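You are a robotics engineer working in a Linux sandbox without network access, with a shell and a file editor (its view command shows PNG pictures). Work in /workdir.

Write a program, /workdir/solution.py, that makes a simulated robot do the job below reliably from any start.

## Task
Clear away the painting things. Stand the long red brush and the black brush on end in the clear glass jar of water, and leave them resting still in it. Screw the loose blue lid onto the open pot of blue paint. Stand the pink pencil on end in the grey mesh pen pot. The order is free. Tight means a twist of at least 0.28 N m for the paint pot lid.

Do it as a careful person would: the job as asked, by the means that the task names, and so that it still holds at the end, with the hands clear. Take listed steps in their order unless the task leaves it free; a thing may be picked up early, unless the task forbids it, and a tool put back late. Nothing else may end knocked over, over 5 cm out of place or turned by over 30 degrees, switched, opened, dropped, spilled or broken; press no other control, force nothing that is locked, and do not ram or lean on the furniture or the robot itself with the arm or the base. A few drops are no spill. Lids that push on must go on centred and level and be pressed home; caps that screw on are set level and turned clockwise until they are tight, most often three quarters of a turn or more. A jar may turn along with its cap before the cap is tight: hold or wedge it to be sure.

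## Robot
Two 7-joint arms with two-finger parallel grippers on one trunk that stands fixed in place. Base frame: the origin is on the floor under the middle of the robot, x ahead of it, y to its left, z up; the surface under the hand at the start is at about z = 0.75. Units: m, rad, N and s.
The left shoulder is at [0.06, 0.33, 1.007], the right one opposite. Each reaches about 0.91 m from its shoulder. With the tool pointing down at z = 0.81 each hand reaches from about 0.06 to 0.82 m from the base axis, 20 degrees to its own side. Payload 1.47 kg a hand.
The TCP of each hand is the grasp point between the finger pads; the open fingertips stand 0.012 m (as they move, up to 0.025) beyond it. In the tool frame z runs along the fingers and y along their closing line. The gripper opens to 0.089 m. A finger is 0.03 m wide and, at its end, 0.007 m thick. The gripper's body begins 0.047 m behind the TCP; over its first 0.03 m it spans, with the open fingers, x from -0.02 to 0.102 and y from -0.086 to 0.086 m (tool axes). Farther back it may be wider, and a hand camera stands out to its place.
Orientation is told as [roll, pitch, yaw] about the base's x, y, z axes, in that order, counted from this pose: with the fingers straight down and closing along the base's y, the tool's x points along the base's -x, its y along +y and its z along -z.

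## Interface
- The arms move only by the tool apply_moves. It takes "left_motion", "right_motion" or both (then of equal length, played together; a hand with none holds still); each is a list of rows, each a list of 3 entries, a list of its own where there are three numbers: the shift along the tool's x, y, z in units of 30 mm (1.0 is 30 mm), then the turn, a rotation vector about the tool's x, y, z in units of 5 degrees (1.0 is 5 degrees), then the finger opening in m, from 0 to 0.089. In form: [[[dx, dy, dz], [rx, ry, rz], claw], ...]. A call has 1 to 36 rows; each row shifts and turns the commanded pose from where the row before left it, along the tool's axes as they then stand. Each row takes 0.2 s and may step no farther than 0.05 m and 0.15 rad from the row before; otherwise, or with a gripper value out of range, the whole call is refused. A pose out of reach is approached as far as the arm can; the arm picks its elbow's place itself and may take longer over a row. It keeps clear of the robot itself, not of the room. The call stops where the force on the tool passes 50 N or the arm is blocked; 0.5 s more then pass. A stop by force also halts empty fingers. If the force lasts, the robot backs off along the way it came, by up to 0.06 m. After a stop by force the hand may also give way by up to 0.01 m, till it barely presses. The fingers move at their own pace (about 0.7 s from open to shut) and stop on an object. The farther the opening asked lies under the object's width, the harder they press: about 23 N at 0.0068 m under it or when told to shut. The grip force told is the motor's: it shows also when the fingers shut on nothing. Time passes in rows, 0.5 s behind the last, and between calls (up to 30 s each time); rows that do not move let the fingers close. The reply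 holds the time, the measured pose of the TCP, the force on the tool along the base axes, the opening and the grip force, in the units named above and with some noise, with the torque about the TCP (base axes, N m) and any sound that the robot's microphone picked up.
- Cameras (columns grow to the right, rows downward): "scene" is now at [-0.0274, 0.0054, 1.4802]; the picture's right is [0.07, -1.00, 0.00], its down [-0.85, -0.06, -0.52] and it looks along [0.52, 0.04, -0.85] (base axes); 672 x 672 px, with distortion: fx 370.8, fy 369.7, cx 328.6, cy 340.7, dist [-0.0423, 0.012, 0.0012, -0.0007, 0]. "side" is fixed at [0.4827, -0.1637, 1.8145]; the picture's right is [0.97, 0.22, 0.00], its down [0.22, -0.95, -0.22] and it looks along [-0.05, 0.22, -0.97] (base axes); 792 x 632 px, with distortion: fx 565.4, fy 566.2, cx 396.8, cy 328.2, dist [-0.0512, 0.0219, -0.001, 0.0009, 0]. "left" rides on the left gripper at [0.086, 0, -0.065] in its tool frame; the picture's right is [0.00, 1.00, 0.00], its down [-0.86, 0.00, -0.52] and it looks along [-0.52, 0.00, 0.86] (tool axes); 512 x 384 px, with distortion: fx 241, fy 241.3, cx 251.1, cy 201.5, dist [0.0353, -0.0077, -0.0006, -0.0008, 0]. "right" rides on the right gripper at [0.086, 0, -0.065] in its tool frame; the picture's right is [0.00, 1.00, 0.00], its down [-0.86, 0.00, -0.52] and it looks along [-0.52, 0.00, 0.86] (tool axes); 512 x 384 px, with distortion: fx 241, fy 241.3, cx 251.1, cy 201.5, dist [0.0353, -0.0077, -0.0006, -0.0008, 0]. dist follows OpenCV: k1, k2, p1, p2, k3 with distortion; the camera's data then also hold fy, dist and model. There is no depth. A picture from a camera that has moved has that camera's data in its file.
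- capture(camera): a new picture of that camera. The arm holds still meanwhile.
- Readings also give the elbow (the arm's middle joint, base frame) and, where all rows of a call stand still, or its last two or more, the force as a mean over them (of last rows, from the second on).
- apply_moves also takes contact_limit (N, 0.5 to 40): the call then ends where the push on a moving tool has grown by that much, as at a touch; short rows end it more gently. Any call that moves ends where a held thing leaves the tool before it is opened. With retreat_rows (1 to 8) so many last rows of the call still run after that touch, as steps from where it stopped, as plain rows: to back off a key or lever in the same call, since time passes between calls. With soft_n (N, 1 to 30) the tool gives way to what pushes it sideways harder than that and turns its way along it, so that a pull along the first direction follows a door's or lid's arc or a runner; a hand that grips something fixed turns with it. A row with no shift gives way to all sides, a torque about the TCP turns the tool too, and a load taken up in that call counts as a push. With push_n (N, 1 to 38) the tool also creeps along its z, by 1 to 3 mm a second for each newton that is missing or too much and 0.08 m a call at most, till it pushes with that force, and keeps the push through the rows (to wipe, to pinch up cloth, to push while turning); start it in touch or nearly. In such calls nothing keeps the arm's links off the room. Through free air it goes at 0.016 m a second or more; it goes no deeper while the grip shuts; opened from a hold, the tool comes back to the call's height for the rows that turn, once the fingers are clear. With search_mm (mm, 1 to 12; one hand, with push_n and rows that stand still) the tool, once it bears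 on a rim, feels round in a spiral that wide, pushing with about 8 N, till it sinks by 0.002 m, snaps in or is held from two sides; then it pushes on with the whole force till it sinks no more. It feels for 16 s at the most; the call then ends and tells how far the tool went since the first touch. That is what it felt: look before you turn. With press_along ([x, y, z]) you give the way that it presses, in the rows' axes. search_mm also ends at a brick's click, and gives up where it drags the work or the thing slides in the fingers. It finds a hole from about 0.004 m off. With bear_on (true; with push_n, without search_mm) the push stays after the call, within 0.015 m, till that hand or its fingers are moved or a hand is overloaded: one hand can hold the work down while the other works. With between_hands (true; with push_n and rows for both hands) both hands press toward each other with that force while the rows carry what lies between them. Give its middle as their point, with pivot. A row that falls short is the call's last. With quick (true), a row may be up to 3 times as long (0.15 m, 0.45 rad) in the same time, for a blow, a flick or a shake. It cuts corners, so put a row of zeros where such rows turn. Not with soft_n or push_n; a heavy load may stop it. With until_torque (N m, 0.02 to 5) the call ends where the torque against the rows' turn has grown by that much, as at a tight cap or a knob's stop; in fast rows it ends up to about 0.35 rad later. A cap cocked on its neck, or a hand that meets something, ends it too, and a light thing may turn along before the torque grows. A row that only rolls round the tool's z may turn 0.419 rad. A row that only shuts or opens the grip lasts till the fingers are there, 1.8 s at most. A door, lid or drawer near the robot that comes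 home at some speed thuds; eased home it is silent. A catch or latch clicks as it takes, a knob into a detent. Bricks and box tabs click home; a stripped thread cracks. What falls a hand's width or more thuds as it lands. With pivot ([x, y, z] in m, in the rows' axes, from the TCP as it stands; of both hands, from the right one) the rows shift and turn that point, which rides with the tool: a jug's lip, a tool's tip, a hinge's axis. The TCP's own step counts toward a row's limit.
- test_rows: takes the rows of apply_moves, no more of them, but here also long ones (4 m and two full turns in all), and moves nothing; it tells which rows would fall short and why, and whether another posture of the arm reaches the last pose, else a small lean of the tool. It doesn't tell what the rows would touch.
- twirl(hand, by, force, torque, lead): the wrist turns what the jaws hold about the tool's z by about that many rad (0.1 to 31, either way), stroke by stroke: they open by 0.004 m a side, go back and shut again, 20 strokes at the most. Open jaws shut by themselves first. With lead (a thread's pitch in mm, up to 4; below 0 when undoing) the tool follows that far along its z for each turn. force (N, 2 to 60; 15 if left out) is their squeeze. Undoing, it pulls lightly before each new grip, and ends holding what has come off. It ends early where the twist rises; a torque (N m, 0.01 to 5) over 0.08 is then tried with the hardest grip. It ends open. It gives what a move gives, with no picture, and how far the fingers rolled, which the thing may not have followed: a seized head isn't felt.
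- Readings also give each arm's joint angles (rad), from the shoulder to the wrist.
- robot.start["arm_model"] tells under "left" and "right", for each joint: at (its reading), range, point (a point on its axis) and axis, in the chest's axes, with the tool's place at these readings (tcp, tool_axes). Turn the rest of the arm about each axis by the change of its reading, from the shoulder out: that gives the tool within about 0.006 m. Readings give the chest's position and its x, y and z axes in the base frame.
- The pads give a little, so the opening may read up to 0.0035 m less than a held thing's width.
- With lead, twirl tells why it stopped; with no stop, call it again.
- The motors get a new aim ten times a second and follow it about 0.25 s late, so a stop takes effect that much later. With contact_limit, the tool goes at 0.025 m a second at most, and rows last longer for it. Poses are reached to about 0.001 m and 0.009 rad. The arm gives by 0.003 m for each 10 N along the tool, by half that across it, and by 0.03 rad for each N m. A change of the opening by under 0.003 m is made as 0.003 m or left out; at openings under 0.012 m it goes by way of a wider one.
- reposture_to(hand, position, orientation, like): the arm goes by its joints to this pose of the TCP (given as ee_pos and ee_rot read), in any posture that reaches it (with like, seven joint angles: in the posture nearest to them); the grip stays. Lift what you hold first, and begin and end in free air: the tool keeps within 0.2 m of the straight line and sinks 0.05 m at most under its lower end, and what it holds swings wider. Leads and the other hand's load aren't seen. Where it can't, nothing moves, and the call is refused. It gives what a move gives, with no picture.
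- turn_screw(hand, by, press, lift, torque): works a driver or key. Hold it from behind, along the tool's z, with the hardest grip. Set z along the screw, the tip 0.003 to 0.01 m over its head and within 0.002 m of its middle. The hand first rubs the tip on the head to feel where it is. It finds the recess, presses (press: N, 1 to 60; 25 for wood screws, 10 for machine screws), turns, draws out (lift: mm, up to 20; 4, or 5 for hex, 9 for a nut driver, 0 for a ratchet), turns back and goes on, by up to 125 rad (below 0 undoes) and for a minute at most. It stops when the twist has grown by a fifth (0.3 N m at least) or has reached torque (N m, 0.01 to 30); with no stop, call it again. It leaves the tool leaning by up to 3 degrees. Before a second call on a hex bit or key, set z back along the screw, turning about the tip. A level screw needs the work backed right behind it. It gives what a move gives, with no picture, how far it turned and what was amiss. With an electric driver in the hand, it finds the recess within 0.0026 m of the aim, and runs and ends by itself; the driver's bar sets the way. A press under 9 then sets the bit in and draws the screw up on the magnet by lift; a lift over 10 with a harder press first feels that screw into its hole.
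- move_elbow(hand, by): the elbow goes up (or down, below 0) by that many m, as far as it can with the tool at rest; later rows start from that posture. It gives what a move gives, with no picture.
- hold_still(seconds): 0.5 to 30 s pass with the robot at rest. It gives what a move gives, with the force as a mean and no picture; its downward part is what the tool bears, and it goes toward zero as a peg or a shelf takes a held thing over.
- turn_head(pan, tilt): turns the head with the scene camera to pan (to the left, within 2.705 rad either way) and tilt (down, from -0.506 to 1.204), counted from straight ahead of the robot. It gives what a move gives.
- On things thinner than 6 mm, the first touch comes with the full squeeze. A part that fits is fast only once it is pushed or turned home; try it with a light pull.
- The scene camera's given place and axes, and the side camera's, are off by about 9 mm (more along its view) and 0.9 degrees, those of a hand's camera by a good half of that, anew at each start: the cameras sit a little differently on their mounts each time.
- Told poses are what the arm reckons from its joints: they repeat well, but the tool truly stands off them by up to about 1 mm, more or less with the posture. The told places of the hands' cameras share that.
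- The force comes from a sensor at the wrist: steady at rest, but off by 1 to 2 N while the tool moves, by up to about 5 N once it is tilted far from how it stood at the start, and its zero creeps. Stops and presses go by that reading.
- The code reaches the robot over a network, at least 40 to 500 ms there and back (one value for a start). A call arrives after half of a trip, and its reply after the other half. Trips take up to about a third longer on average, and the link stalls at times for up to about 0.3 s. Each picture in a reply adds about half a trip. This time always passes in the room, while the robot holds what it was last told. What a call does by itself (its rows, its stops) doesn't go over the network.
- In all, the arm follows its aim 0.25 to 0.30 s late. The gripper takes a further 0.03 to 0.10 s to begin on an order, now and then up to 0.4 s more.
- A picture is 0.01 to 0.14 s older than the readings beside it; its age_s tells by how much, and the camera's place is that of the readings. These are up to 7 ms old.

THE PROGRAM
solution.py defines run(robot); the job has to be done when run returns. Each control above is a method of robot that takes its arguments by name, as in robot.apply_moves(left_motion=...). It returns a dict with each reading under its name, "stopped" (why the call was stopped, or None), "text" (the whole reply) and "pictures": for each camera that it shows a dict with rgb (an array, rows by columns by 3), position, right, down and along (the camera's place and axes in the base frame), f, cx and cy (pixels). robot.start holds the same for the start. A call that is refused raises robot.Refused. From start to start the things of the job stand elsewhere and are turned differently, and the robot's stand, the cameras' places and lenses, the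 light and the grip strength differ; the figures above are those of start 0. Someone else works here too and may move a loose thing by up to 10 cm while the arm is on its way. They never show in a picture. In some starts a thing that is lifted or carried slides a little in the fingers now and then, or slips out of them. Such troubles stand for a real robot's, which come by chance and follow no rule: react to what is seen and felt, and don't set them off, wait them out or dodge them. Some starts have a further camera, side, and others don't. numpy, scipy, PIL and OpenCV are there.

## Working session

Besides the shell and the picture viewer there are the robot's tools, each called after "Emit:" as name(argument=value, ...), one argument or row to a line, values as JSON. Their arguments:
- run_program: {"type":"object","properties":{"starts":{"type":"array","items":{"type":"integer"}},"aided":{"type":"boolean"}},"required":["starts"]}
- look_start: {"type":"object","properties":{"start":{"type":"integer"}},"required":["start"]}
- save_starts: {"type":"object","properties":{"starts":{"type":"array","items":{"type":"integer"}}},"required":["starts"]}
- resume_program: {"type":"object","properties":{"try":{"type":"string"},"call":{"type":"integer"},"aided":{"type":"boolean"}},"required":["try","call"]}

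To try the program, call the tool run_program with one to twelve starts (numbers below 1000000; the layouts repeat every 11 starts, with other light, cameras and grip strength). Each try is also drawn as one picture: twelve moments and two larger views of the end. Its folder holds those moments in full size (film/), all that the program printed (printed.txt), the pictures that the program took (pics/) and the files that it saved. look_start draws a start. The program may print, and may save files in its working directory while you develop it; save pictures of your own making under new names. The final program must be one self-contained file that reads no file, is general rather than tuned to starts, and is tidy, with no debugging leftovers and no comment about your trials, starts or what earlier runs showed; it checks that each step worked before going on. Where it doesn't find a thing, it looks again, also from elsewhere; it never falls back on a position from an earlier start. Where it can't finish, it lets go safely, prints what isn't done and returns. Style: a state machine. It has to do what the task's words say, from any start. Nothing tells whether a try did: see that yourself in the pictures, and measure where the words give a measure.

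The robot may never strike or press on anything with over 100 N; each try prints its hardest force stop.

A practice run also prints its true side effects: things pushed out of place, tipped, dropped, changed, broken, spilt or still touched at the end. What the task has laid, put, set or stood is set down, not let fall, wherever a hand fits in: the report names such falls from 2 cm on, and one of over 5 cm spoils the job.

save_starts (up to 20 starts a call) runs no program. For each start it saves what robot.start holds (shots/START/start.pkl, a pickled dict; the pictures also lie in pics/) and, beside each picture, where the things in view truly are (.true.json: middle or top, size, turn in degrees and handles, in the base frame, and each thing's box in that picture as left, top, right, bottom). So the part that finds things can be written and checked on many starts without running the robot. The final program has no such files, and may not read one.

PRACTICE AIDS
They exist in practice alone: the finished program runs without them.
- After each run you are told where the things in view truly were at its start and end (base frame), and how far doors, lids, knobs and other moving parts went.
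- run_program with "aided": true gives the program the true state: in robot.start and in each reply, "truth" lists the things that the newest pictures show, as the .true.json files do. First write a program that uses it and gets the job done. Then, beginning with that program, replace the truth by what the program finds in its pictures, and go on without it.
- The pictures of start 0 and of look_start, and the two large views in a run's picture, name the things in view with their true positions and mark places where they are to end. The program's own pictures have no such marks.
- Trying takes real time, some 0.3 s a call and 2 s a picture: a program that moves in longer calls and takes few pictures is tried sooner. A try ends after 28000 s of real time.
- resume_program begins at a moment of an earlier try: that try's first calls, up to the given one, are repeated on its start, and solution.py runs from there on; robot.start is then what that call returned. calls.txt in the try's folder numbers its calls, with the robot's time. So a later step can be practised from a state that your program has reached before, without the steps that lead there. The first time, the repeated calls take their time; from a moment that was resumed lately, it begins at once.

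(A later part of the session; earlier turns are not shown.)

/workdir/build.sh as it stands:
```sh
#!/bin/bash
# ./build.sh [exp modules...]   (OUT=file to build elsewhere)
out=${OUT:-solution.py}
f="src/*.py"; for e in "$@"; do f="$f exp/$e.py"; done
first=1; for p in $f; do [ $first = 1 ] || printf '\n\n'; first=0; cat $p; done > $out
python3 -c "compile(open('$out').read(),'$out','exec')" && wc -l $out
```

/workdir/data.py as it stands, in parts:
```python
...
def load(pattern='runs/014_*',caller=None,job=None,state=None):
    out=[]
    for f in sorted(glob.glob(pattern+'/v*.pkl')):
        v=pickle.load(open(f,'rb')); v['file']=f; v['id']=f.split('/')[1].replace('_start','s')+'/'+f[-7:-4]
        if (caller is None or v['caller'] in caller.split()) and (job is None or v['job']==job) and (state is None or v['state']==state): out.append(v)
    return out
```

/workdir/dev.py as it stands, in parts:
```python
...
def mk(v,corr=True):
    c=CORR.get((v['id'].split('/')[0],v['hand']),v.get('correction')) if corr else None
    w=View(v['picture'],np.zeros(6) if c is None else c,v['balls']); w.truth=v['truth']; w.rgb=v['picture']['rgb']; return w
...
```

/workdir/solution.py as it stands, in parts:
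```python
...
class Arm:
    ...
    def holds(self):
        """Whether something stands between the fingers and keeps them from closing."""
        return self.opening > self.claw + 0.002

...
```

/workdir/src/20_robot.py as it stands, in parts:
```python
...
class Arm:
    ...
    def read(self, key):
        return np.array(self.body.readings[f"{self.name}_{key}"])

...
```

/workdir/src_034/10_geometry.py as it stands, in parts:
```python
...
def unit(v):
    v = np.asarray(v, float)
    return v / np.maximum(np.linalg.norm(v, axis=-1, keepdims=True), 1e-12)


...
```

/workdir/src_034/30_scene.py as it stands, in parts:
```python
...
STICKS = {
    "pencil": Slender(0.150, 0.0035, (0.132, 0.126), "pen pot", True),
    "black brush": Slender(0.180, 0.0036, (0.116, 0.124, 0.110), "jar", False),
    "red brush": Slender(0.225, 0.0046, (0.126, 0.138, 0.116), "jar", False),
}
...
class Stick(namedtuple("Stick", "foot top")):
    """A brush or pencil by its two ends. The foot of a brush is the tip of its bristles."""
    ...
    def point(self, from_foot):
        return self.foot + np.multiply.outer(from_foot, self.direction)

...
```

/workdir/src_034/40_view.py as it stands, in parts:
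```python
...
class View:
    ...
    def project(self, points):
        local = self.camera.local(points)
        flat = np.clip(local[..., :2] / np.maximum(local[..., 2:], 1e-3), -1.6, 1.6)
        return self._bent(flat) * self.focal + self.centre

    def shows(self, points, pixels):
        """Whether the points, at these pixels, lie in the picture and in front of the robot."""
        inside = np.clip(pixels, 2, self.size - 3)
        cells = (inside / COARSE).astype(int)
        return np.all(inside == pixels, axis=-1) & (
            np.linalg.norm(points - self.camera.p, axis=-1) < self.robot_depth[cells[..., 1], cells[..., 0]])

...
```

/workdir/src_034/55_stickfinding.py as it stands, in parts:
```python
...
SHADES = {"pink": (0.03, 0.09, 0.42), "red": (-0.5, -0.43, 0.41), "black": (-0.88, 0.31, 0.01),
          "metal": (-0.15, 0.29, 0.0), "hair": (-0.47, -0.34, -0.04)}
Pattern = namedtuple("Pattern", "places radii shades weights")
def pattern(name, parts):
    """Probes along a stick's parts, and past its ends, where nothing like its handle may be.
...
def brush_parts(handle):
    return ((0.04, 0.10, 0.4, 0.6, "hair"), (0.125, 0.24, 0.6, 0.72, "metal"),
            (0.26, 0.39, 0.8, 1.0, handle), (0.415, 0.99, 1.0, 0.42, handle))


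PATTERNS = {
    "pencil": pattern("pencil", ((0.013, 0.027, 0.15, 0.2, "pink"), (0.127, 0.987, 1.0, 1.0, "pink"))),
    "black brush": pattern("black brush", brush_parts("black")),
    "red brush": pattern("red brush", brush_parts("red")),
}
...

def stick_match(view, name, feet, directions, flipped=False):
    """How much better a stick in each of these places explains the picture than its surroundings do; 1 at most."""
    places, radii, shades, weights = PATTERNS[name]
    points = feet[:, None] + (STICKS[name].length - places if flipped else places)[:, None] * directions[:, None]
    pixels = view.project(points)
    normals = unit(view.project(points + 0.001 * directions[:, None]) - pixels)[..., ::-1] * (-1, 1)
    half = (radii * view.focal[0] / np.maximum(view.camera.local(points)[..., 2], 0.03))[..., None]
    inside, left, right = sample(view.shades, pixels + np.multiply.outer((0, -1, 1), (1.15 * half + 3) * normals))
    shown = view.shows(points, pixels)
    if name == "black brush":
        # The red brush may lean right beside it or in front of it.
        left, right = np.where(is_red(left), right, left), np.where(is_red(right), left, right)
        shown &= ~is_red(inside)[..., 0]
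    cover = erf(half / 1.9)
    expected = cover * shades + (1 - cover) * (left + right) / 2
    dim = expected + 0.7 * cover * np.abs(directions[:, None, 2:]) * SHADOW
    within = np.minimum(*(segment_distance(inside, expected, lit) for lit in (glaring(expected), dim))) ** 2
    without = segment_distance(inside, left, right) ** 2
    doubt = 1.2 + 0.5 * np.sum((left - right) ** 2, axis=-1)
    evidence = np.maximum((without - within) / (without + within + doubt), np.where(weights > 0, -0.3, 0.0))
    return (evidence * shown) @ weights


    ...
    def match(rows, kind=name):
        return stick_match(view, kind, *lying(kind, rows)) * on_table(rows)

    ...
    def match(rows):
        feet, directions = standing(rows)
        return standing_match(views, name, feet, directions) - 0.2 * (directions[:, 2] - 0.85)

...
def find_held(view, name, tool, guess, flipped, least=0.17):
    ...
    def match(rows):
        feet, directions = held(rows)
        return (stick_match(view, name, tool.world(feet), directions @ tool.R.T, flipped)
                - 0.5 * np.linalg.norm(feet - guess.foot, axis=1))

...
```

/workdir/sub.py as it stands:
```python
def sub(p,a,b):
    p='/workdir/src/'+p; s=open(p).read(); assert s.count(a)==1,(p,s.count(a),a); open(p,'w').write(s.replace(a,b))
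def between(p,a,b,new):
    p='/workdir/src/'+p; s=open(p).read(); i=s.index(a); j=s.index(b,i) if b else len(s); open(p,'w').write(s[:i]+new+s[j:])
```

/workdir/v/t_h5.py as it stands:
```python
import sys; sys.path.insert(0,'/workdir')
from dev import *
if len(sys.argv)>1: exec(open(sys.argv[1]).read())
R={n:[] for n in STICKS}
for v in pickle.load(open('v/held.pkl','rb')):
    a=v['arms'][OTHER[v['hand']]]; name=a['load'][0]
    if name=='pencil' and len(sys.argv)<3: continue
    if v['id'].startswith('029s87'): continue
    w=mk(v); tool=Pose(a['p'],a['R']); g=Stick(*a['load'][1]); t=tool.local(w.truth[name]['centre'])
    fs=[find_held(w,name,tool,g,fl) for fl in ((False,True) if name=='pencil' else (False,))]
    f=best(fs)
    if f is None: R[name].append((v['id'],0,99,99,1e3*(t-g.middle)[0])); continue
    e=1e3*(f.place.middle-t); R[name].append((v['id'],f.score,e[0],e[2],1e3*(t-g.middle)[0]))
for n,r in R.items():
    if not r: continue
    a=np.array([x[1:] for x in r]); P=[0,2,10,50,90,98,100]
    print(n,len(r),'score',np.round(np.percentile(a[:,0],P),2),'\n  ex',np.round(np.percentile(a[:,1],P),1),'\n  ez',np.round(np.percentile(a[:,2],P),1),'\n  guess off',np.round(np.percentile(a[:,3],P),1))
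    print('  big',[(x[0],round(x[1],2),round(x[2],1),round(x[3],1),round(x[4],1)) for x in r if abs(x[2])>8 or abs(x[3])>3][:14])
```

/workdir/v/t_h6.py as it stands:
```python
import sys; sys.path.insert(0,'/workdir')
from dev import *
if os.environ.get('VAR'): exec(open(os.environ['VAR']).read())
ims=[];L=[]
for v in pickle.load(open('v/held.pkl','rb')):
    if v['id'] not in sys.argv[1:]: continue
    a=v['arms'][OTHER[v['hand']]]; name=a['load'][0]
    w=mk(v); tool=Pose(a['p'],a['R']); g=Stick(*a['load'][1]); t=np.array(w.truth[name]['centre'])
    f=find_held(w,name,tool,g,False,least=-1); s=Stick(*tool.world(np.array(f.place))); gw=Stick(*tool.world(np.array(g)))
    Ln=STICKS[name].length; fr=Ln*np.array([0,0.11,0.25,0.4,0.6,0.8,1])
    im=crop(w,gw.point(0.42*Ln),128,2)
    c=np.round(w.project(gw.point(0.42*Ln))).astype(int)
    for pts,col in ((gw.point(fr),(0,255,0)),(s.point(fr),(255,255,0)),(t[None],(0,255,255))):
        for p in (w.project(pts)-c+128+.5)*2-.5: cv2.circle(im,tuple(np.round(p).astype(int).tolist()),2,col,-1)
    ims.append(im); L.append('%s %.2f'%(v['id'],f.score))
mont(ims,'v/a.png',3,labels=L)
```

View /workdir/v/a.png

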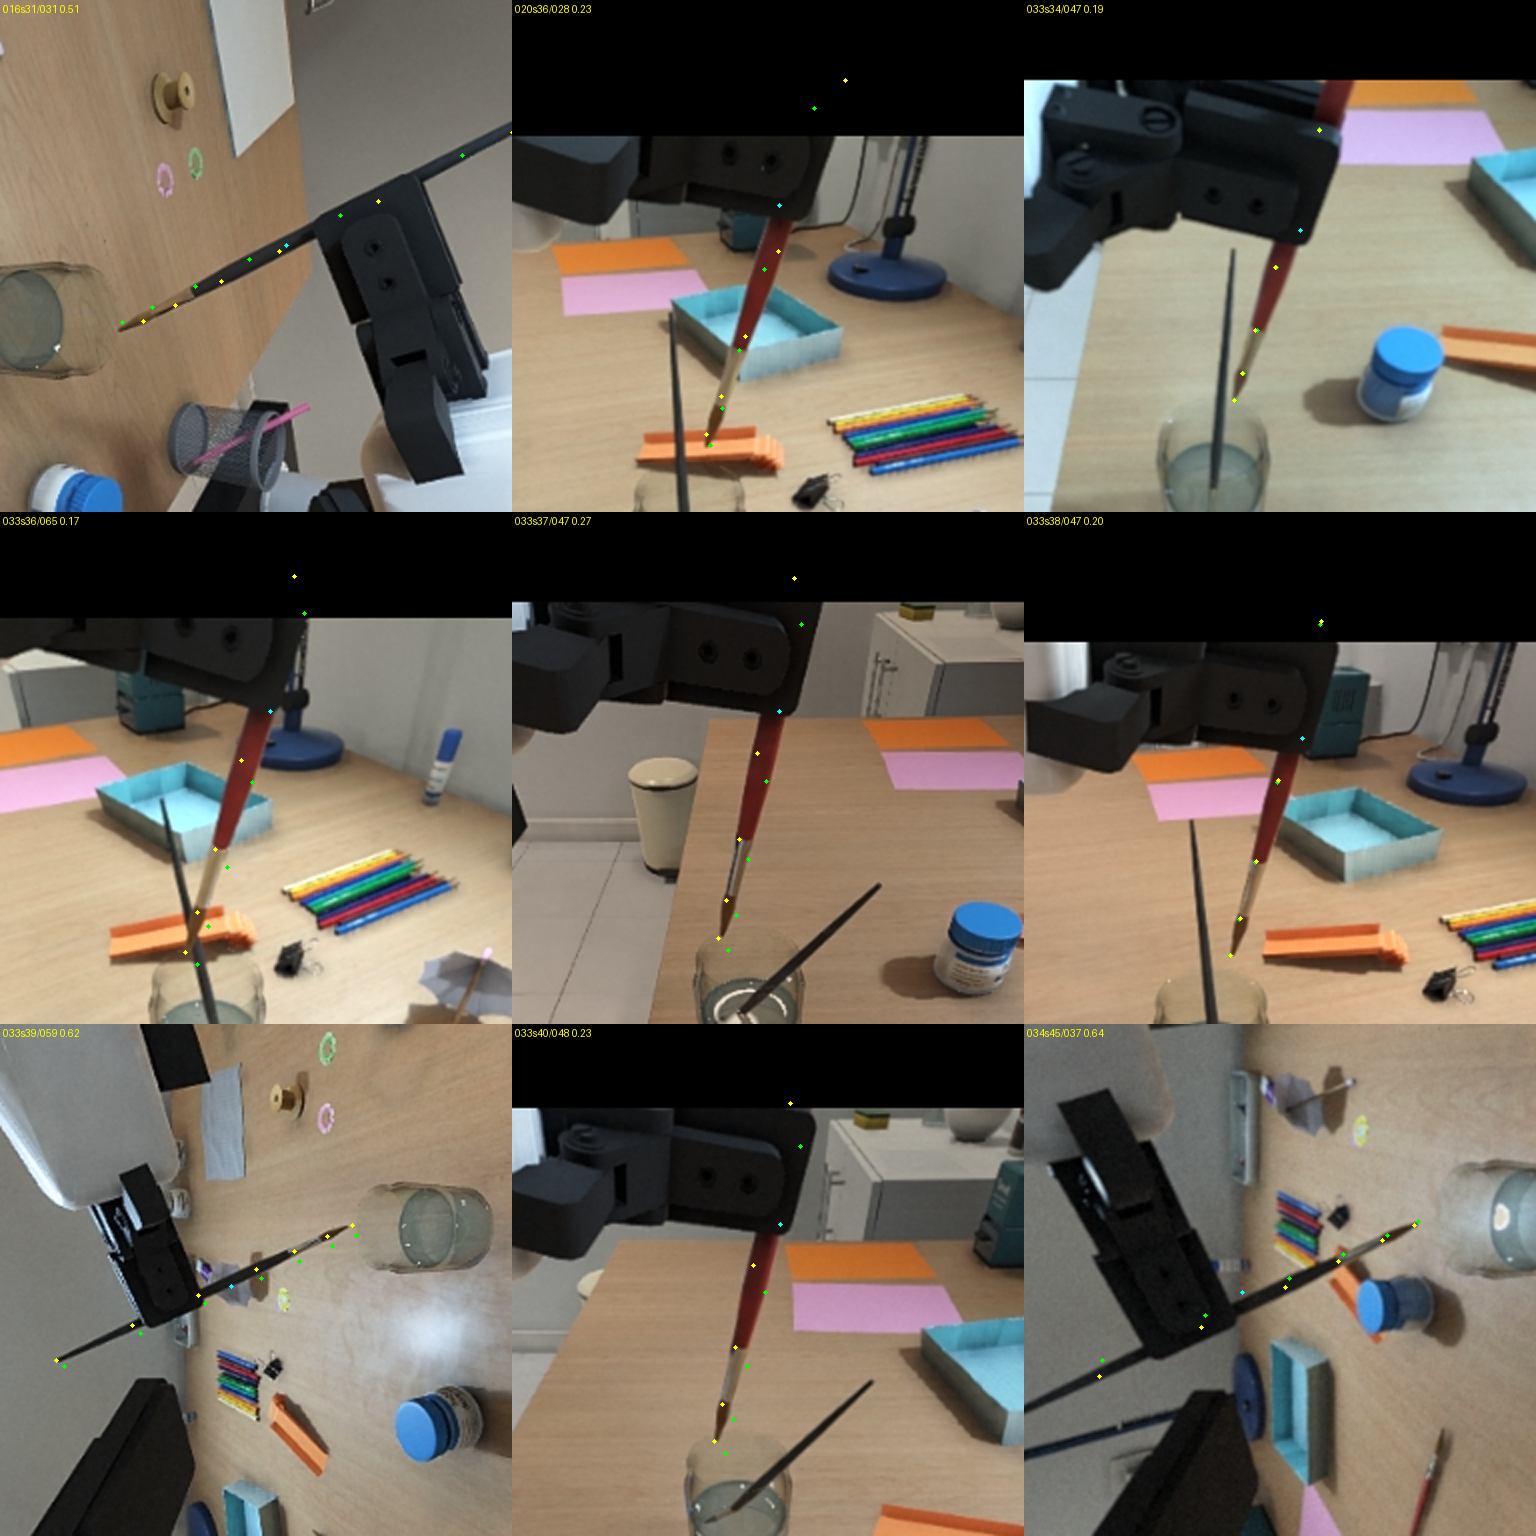

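```bash
cd /workdir && cat > v/var1.py <<'E'
for name in ('black brush','red brush'):
    P=PATTERNS[name]; L=STICKS[name].length
    ex=0.25*L-np.array(eval(os.environ.get('EX','[0.003,0.008,0.014]')))
    k=len(ex); wt=P.weights[0]*float(os.environ.get('WT',1))
    PATTERNS[name]=Pattern(np.append(P.places,ex),np.append(P.radii,[0.78*STICKS[name].radius]*k),np.vstack([P.shades,[P.shades[-1]]*k]),np.append(P.weights,[-wt]*k))
E
python3 v/t_h5.py v/var1.py; echo; EX="[0.003,0.007,0.011,0.015,0.019]" python3 v/t_h5.py v/var1.py;
```

```text
black brush 77 score [0.3  0.38 0.43 0.51 0.6  0.63 0.64] 
  ex [-5.4 -2.9 -0.8  2.1  7.2  8.6  9.1] 
  ez [-4.4 -4.1 -1.8  0.1  1.5  4.   5.5] 
  guess off [-8.5 -8.  -4.5  0.1  1.9  3.4  3.7]
  big [('033s33/046', 0.46, 1.5, -3.9, -0.1), ('033s36/051', 0.48, 7.0, -4.1, -3.5), ('033s39/059', 0.6, 2.7, -4.1, 0.0), ('033s40/039', 0.48, 9.1, -0.6, -8.0), ('033s40/040', 0.36, 8.7, 0.7, -8.5), ('033s42/038', 0.45, 8.5, -0.9, 2.2), ('034s45/037', 0.63, 1.1, 5.0, 1.9), ('034s45/038', 0.61, -0.7, 5.5, -1.7), ('034s46/038', 0.59, -1.1, -4.4, 1.7), ('034s50/037', 0.64, -0.2, 3.0, -1.0), ('034s52/036', 0.6, 0.4, 3.1, 1.2)]
red brush 78 score [0.   0.18 0.23 0.46 0.56 0.65 0.7 ] 
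  ex [-5.9 -3.9 -0.1  3.3  7.6  9.1 99. ] 
  ez [-5.6 -5.1 -3.9  0.4  2.8  6.2 99. ] 
  guess off [-11.2  -8.8  -6.6  -0.3   1.5   3.    4.3]
  big [('020s36/028', 0.22, 4.0, 5.6, -2.3), ('020s36/029', 0.18, 1.8, 5.0, -8.5), ('033s34/047', 0.19, 6.2, -3.7, -6.4), ('033s36/065', 0.17, 7.2, -4.3, -1.2), ('033s36/066', 0, 99, 99, -6.5), ('033s36/067', 0.55, 8.2, 1.0, -7.2), ('033s37/047', 0.27, 9.1, -4.4, -0.1), ('033s37/048', 0.25, 8.2, -3.5, -9.2), ('033s38/046', 0.3, 7.6, -4.8, 2.9), ('033s38/047', 0.2, 8.8, -4.6, -8.2), ('033s39/067', 0.26, 5.2, -5.5, 0.1), ('033s39/068', 0.27, 6.5, -4.6, -5.3), ('033s40/048', 0.23, 8.0, -5.6, 1.1), ('033s40/049', 0.24, 7.0, -3.6, -8.0)]

black brush 77 score [0.29 0.37 0.43 0.51 0.6  0.62 0.63] 
  ex [-5.5 -2.9 -0.7  1.7  7.2  8.6  9.1] 
  ez [-4.4 -4.2 -1.8  0.1  1.6  4.4  5.5] 
  guess off [-8.5 -8.  -4.5  0.1  1.9  3.4  3.7]
  big [('033s33/046', 0.45, 1.5, -3.9, -0.1), ('033s36/051', 0.48, 7.0, -4.1, -3.5), ('033s39/059', 0.61, 1.5, -4.2, 0.0), ('033s40/039', 0.48, 9.1, -0.6, -8.0), ('033s40/040', 0.36, 8.7, 0.7, -8.5), ('033s42/038', 0.45, 8.5, -0.9, 2.2), ('034s45/037', 0.62, 1.2, 5.0, 1.9), ('034s45/038', 0.6, -0.1, 5.5, -1.7), ('034s46/038', 0.59, -1.1, -4.4, 1.7), ('034s50/037', 0.63, 0.1, 3.0, -1.0), ('034s52/036', 0.59, 1.3, 3.9, 1.2)]
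red brush 78 score [0.   0.18 0.23 0.46 0.56 0.65 0.7 ] 
  ex [-5.9 -3.9 -0.3  3.3  7.6  9.1 99. ] 
  ez [-5.6 -5.1 -3.9  0.4  2.8  6.2 99. ] 
  guess off [-11.2  -8.8  -6.6  -0.3   1.5   3.    4.3]
  big [('020s36/028', 0.22, 4.0, 5.6, -2.3), ('020s36/029', 0.18, 1.8, 5.0, -8.5), ('033s34/047', 0.19, 6.2, -3.7, -6.4), ('033s36/065', 0.17, 7.2, -4.3, -1.2), ('033s36/066', 0, 99, 99, -6.5), ('033s36/067', 0.55, 8.2, 1.0, -7.2), ('033s37/047', 0.27, 9.1, -4.4, -0.1), ('033s37/048', 0.25, 8.2, -3.5, -9.2), ('033s38/046', 0.3, 7.6, -4.8, 2.9), ('033s38/047', 0.2, 8.8, -4.6, -8.2), ('033s39/067', 0.26, 5.2, -5.5, 0.1), ('033s39/068', 0.27, 6.5, -4.6, -5.3), ('033s40/048', 0.23, 8.0, -5.6, 1.1), ('033s40/049', 0.24, 7.0, -3.6, -8.0)]
```

```bash
cd /workdir && cat > v/t_h7.py <<'E'
import sys; sys.path.insert(0,'/workdir')
from dev import *
OLD=dict(PATTERNS); exec(open('v/var1.py').read()); NEW=dict(PATTERNS)
out={}
for pat in ('runs/033*','runs/034*','runs/020*','runs/016*','runs/040*'):
  for v in load(pat,caller='reach_for check survey look_down _look_over'):
    w=None
    for name in ('black brush','red brush'):
        if name not in v['sticks'] or name not in v['truth']: continue
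        s=Stick(*v['sticks'][name])
        if np.linalg.norm(s.middle-v['truth'][name]['centre'])>0.012: continue
        w=w or mk(v)
        if w.shows(s.point(np.array([0.02,0.1,0.17])),w.project(s.point(np.array([0.02,0.1,0.17])))).sum()<3: continue
        r=[]
        for P in (OLD,NEW):
            PATTERNS.update(P)
            side=unit(np.cross(w.camera.p-s.middle,s.direction))
            offs=np.array([(a,b) for a in np.arange(-0.02,0.0201,0.002) for b in np.arange(-0.005,0.0051,0.001)])
            feet=s.foot+offs[:,:1]*s.direction+offs[:,1:]*side
            sc=stick_match(w,name,feet,np.tile(s.direction,(len(feet),1))); k=sc.argmax()
            r+=[sc[k],1e3*(feet[k]+s.middle-s.foot-v['truth'][name]['centre'])@s.direction]
        out.setdefault((name,bool(s.stands)),[]).append(r)
for k,r in out.items():
    r=np.array(r); r=r[r[:,0]>0.25]; P=[0,2,10,50,90,98,100]
    print(k,len(r),'\n drop',np.round(np.percentile(r[:,0]-r[:,2],P),3),'\n old along',np.round(np.percentile(r[:,1],P),1),'\n new along',np.round(np.percentile(r[:,3],P),1))
E
time python3 v/t_h7.py; grep -n "least\|> 0\.[0-9]" src/55_stickfinding.py src/57_reading.py | cut -c1-170
```

```text
('black brush', False) 170 
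 drop [0.    0.    0.001 0.019 0.044 0.053 0.062] 
 old along [-8.1 -7.6 -3.9 -0.1  5.4 10.1 11.7] 
 new along [-8.4 -7.6 -4.8 -0.9  4.2  7.1 11.7]
('red brush', False) 216 
 drop [0.    0.    0.    0.    0.    0.001 0.005] 
 old along [-18.  -11.2  -3.2   0.3   4.7  13.4  16.3] 
 new along [-18.  -11.2  -3.2   0.3   4.7  13.4  16.3]
('black brush', True) 219 
 drop [0.    0.    0.    0.    0.019 0.05  0.064] 
 old along [-19.7 -19.1  -5.3   1.7  16.2  19.9  25. ] 
 new along [-19.7 -19.1  -7.    0.7   9.2  18.5  25. ]
('red brush', True) 255 
 drop [0.    0.    0.    0.    0.014 0.024 0.062] 
 old along [-18.7 -11.9  -4.    1.5   6.   12.6  21.1] 
 new along [-18.7 -14.8  -4.3   0.7   5.2   9.   18.3]
src/55_stickfinding.py:38:    return shades[..., 2:] > 0.4 * SHADES["red"][2] / SHADE_SPREAD[2]
src/55_stickfinding.py:74:    pixels = np.argwhere(narrow > 0.3)[np.argsort(-narrow[narrow > 0.3]), ::-1]
src/55_stickfinding.py:87:def find_lying(view, name, near=None, least=0.45):
src/55_stickfinding.py:107:    return seen if seen.score > least else None
src/55_stickfinding.py:116:def find_standing(views, name, xy, least=0.25):
src/55_stickfinding.py:136:    return seen if seen.score > least else None
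src/55_stickfinding.py:145:    return scores.max() > 0.08 + max(0.02, scores[np.abs(offsets) < 0.011].max())
src/55_stickfinding.py:148:def find_held(view, name, tool, guess, flipped, least=0.17):
src/55_stickfinding.py:166:    return seen if seen.score > least else None
real	0m46.416s
user	0m38.993s
sys	0m7.036s
```

```bash
cd /workdir && python3 - <<'E'
from sub import *
f='55_stickfinding.py'
between(f,'def pattern(name, parts):','    rows += [(place, *rows[-1]','''def pattern(name, parts, absent=()):
    """Probes along a stick's parts. Others, along the absent parts and past its ends, count against it if they match.

    A part has a start and an end (shares of the length), a radius at each (shares of the largest) and a shade."""
    length, radius = STICKS[name].length, STICKS[name].radius
    rows = [(place * length, size * radius, *SHADES[shade], weight)
            for weight, group in ((-1.0, absent), (1.0, parts)) for start, end, first, last, shade in group
            for place, size in np.linspace((start, first), (end, last), 1 + math.ceil((end - start) * length / 0.005))]
''')
E
sed -n 1,36p src/55_stickfinding.py; cat sub.py
```

```text
# ----------------------------------------------------------------------- finding sticks

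SHADES = {"pink": (0.03, 0.09, 0.42), "red": (-0.5, -0.43, 0.41), "black": (-0.88, 0.31, 0.01),
          "metal": (-0.15, 0.29, 0.0), "hair": (-0.47, -0.34, -0.04)}
Pattern = namedtuple("Pattern", "places radii shades weights")


def pattern(name, parts, absent=()):
    """Probes along a stick's parts. Others, along the absent parts and past its ends, count against it if they match.

    A part has a start and an end (shares of the length), a radius at each (shares of the largest) and a shade."""
    length, radius = STICKS[name].length, STICKS[name].radius
    rows = [(place * length, size * radius, *SHADES[shade], weight)
            for weight, group in ((-1.0, absent), (1.0, parts)) for start, end, first, last, shade in group
            for place, size in np.linspace((start, first), (end, last), 1 + math.ceil((end - start) * length / 0.005))]
    rows += [(place, *rows[-1][1:5], -1.0) for past in (0.003, 0.008, 0.014) for place in (-past, length + past)]
    rows = np.array(rows)
    return Pattern(rows[:, 0], rows[:, 1], rows[:, 2:5] / SHADE_SPREAD, rows[:, 5] / np.sum(rows[:, 5] > 0))


def brush_parts(handle):
    return ((0.04, 0.10, 0.4, 0.6, "hair"), (0.125, 0.24, 0.6, 0.72, "metal"),
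            (0.26, 0.39, 0.8, 1.0, handle), (0.415, 0.99, 1.0, 0.42, handle))


PATTERNS = {
    "pencil": pattern("pencil", ((0.013, 0.027, 0.15, 0.2, "pink"), (0.127, 0.987, 1.0, 1.0, "pink"))),
    "black brush": pattern("black brush", brush_parts("black")),
    "red brush": pattern("red brush", brush_parts("red")),
}


def stick_width(name, from_foot):
    places, radii, _, weights = PATTERNS[name]
    return 2 * np.interp(from_foot, places[weights > 0], radii[weights > 0])

def sub(p,a,b):
    p='/workdir/src/'+p; s=open(p).read(); assert s.count(a)==1,(p,s.count(a),a); open(p,'w').write(s.replace(a,b))
def between(p,a,b,new):
    p='/workdir/src/'+p; s=open(p).read(); i=s.index(a); j=s.index(b,i) if b else len(s); open(p,'w').write(s[:i]+new+s[j:])
```

```bash
cd /workdir && python3 - <<'E'
from sub import *
f='55_stickfinding.py'
sub(f,'''    "red brush": pattern("red brush", brush_parts("red")),
}
''','''    "red brush": pattern("red brush", brush_parts("red")),
}
# The top of a held brush may be out of sight; then the end of the handle at the ferrule has to tell its place.
HELD_PATTERNS = {
    **PATTERNS,
    "black brush": pattern("black brush", brush_parts("black"), ((0.17, 0.235, 0.78, 0.78, "black"),)),
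    "red brush": pattern("red brush", brush_parts("red"), ((0.17, 0.235, 0.78, 0.78, "red"),)),
}
''')
sub(f,'def stick_match(view, name, feet, directions, flipped=False):','def stick_match(view, name, feet, directions, flipped=False, patterns=PATTERNS):')
sub(f,'''    places, radii, shades, weights = PATTERNS[name]
    points''','''    places, radii, shades, weights = patterns[name]
    points''')
sub(f,'directions @ tool.R.T, flipped)','directions @ tool.R.T, flipped, HELD_PATTERNS)')
E
python3 v/t_h5.py; cat > v/nop.py <<'E'
E
python3 v/t_h5.py v/nop.py p | head -6; ./build.sh; awk 'length>120' solution.py
```

```text
black brush 77 score [0.29 0.38 0.43 0.51 0.6  0.63 0.63] 
  ex [-5.6 -2.8 -0.6  2.   7.1  8.6  9.1] 
  ez [-4.4 -4.  -1.9  0.1  1.6  4.1  5.5] 
  guess off [-8.5 -8.  -4.5  0.1  1.9  3.4  3.7]
  big [('033s33/046', 0.45, 1.5, -3.9, -0.1), ('033s36/051', 0.48, 7.0, -4.1, -3.5), ('033s39/059', 0.6, 3.0, -3.9, 0.0), ('033s40/039', 0.48, 9.1, -0.6, -8.0), ('033s40/040', 0.36, 8.7, 0.7, -8.5), ('033s42/038', 0.45, 8.5, -0.9, 2.2), ('034s45/037', 0.63, 1.3, 5.1, 1.9), ('034s45/038', 0.61, -0.7, 5.5, -1.7), ('034s46/038', 0.59, -1.1, -4.4, 1.7), ('034s52/036', 0.6, 0.4, 3.1, 1.2)]
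red brush 78 score [0.   0.18 0.23 0.46 0.56 0.65 0.7 ] 
  ex [-5.9 -3.9 -0.1  3.3  7.6  9.1 99. ] 
  ez [-5.6 -5.1 -3.9  0.4  2.8  6.2 99. ] 
  guess off [-11.2  -8.8  -6.6  -0.3   1.5   3.    4.3]
  big [('020s36/028', 0.22, 4.0, 5.6, -2.3), ('020s36/029', 0.18, 1.8, 5.0, -8.5), ('033s34/047', 0.19, 6.2, -3.7, -6.4), ('033s36/065', 0.17, 7.2, -4.3, -1.2), ('033s36/066', 0, 99, 99, -6.5), ('033s36/067', 0.55, 8.2, 1.0, -7.2), ('033s37/047', 0.27, 9.1, -4.4, -0.1), ('033s37/048', 0.25, 8.2, -3.5, -9.2), ('033s38/046', 0.3, 7.6, -4.8, 2.9), ('033s38/047', 0.2, 8.8, -4.6, -8.2), ('033s39/067', 0.26, 5.2, -5.5, 0.1), ('033s39/068', 0.27, 6.5, -4.6, -5.3), ('033s40/048', 0.23, 8.0, -5.6, 1.1), ('033s40/049', 0.24, 7.0, -3.6, -8.0)]
pencil 66 score [0.38 0.5  0.54 0.62 0.73 0.76 0.79] 
  ex [-11.2  -8.5  -3.5  -0.4   2.4   3.5   3.8] 
  ez [-7.  -6.1 -4.3 -0.4  1.8  3.7  6. ] 
  guess off [-2.4 -1.8 -1.1  0.9  2.5  3.3 10.2]
  big [('016s33/024', 0.71, -0.1, 3.7, 0.8), ('033s33/030', 0.57, 1.3, -3.9, 1.7), ('033s33/031', 0.52, 1.2, -7.0, -2.4), ('033s34/030', 0.56, 0.5, -3.1, 1.7), ('033s35/030', 0.58, 2.0, -4.9, 0.5), ('033s36/043', 0.68, 1.4, 3.7, 2.6), ('033s37/030', 0.54, 3.2, -3.4, -1.4), ('033s38/030', 0.66, 3.1, -3.8, 0.9), ('033s39/030', 0.53, 3.8, -6.2, 1.5), ('033s43/031', 0.61, 1.5, -5.0, -1.1), ('034s45/029', 0.57, 0.7, 6.0, 0.6), ('034s46/030', 0.55, -1.9, -5.8, 1.2), ('034s47/028', 0.73, -11.2, -0.2, 0.7), ('034s47/029', 0.74, -10.3, 0.5, 10.2)]
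black brush 77 score [0.29 0.38 0.43 0.51 0.6  0.63 0.63] 
2208 solution.py
```

```bash
cd /workdir && python3 v/t_h6.py 034s47/028 034s47/029 040s97/036; grep -n -E "find_held|STICK|refresh pen|!!" runs/034_start47/log.txt | head -20
```

```text
61: 232.6 TAKE_STICK pencil call 136 cpu 18
64: 238.2        refresh pencil True pencil [ 0.1 -0.6  0. ]
67: 253.5 STAND_STICK pencil call 148 cpu 18
71: 264.1        find_held 0.73 foot-guess [-10.5   0.   -1.5] err [-11.2   4.1  -0.2]
72: 264.1        refresh pen pot True pen pot [6.3 9.1]
74: 266.4        find_held 0.74 foot-guess [-0.   0.  -0.1] err [-10.3   3.1   0.5]
75: 266.4        refresh pen pot True pen pot [-0.1 -0.1]
77: 284.4 CHECK_STICK pencil call 166 cpu 22
85: 290.4 TAKE_STICK black brush call 172 cpu 23
92: 313.4 !! Setback('the right arm was stopped: stopped in row 4 (right hand): the held thing left the tool; the commanded pose is now the measured one')
103: 339.8 TAKE_STICK black brush call 199 cpu 32
110: 366.1 !! Setback('the right arm was stopped: stopped in row 4 (right hand): the held thing left the tool; the commanded pose is now the measured one')
121: 395.5 TAKE_STICK black brush call 225 cpu 41
126: 419.3 !! Setback('the fingers did not close on the black brush')
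137: 457.1 TAKE_STICK red brush call 249 cpu 50
143: 487.3 STAND_STICK red brush call 262 cpu 50
146: 490.2 !! Setback('the left arm was stopped: stopped (left hand): the held thing left the tool; the commanded pose is now the measured one')
157: 513.3 TAKE_STICK red brush call 277 cpu 59
163: 541.5 STAND_STICK red brush call 289 cpu 59
167: 551.7        find_held 0.49 foot-guess [3.4 0.  3.8] err [2.7 1.9 5. ]
```

View /workdir/v/a.png

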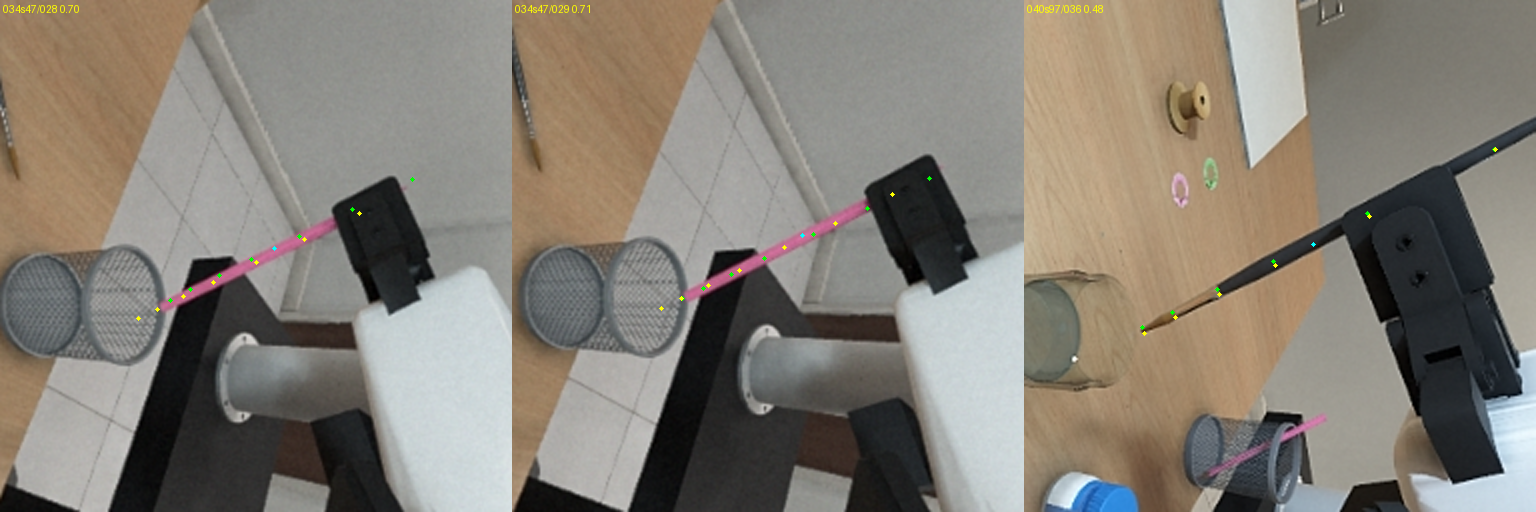

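```bash
cd /workdir && ./build.sh && cp -r src src_041 && cp solution.py final_d.py
```

```text
2208 solution.py
```

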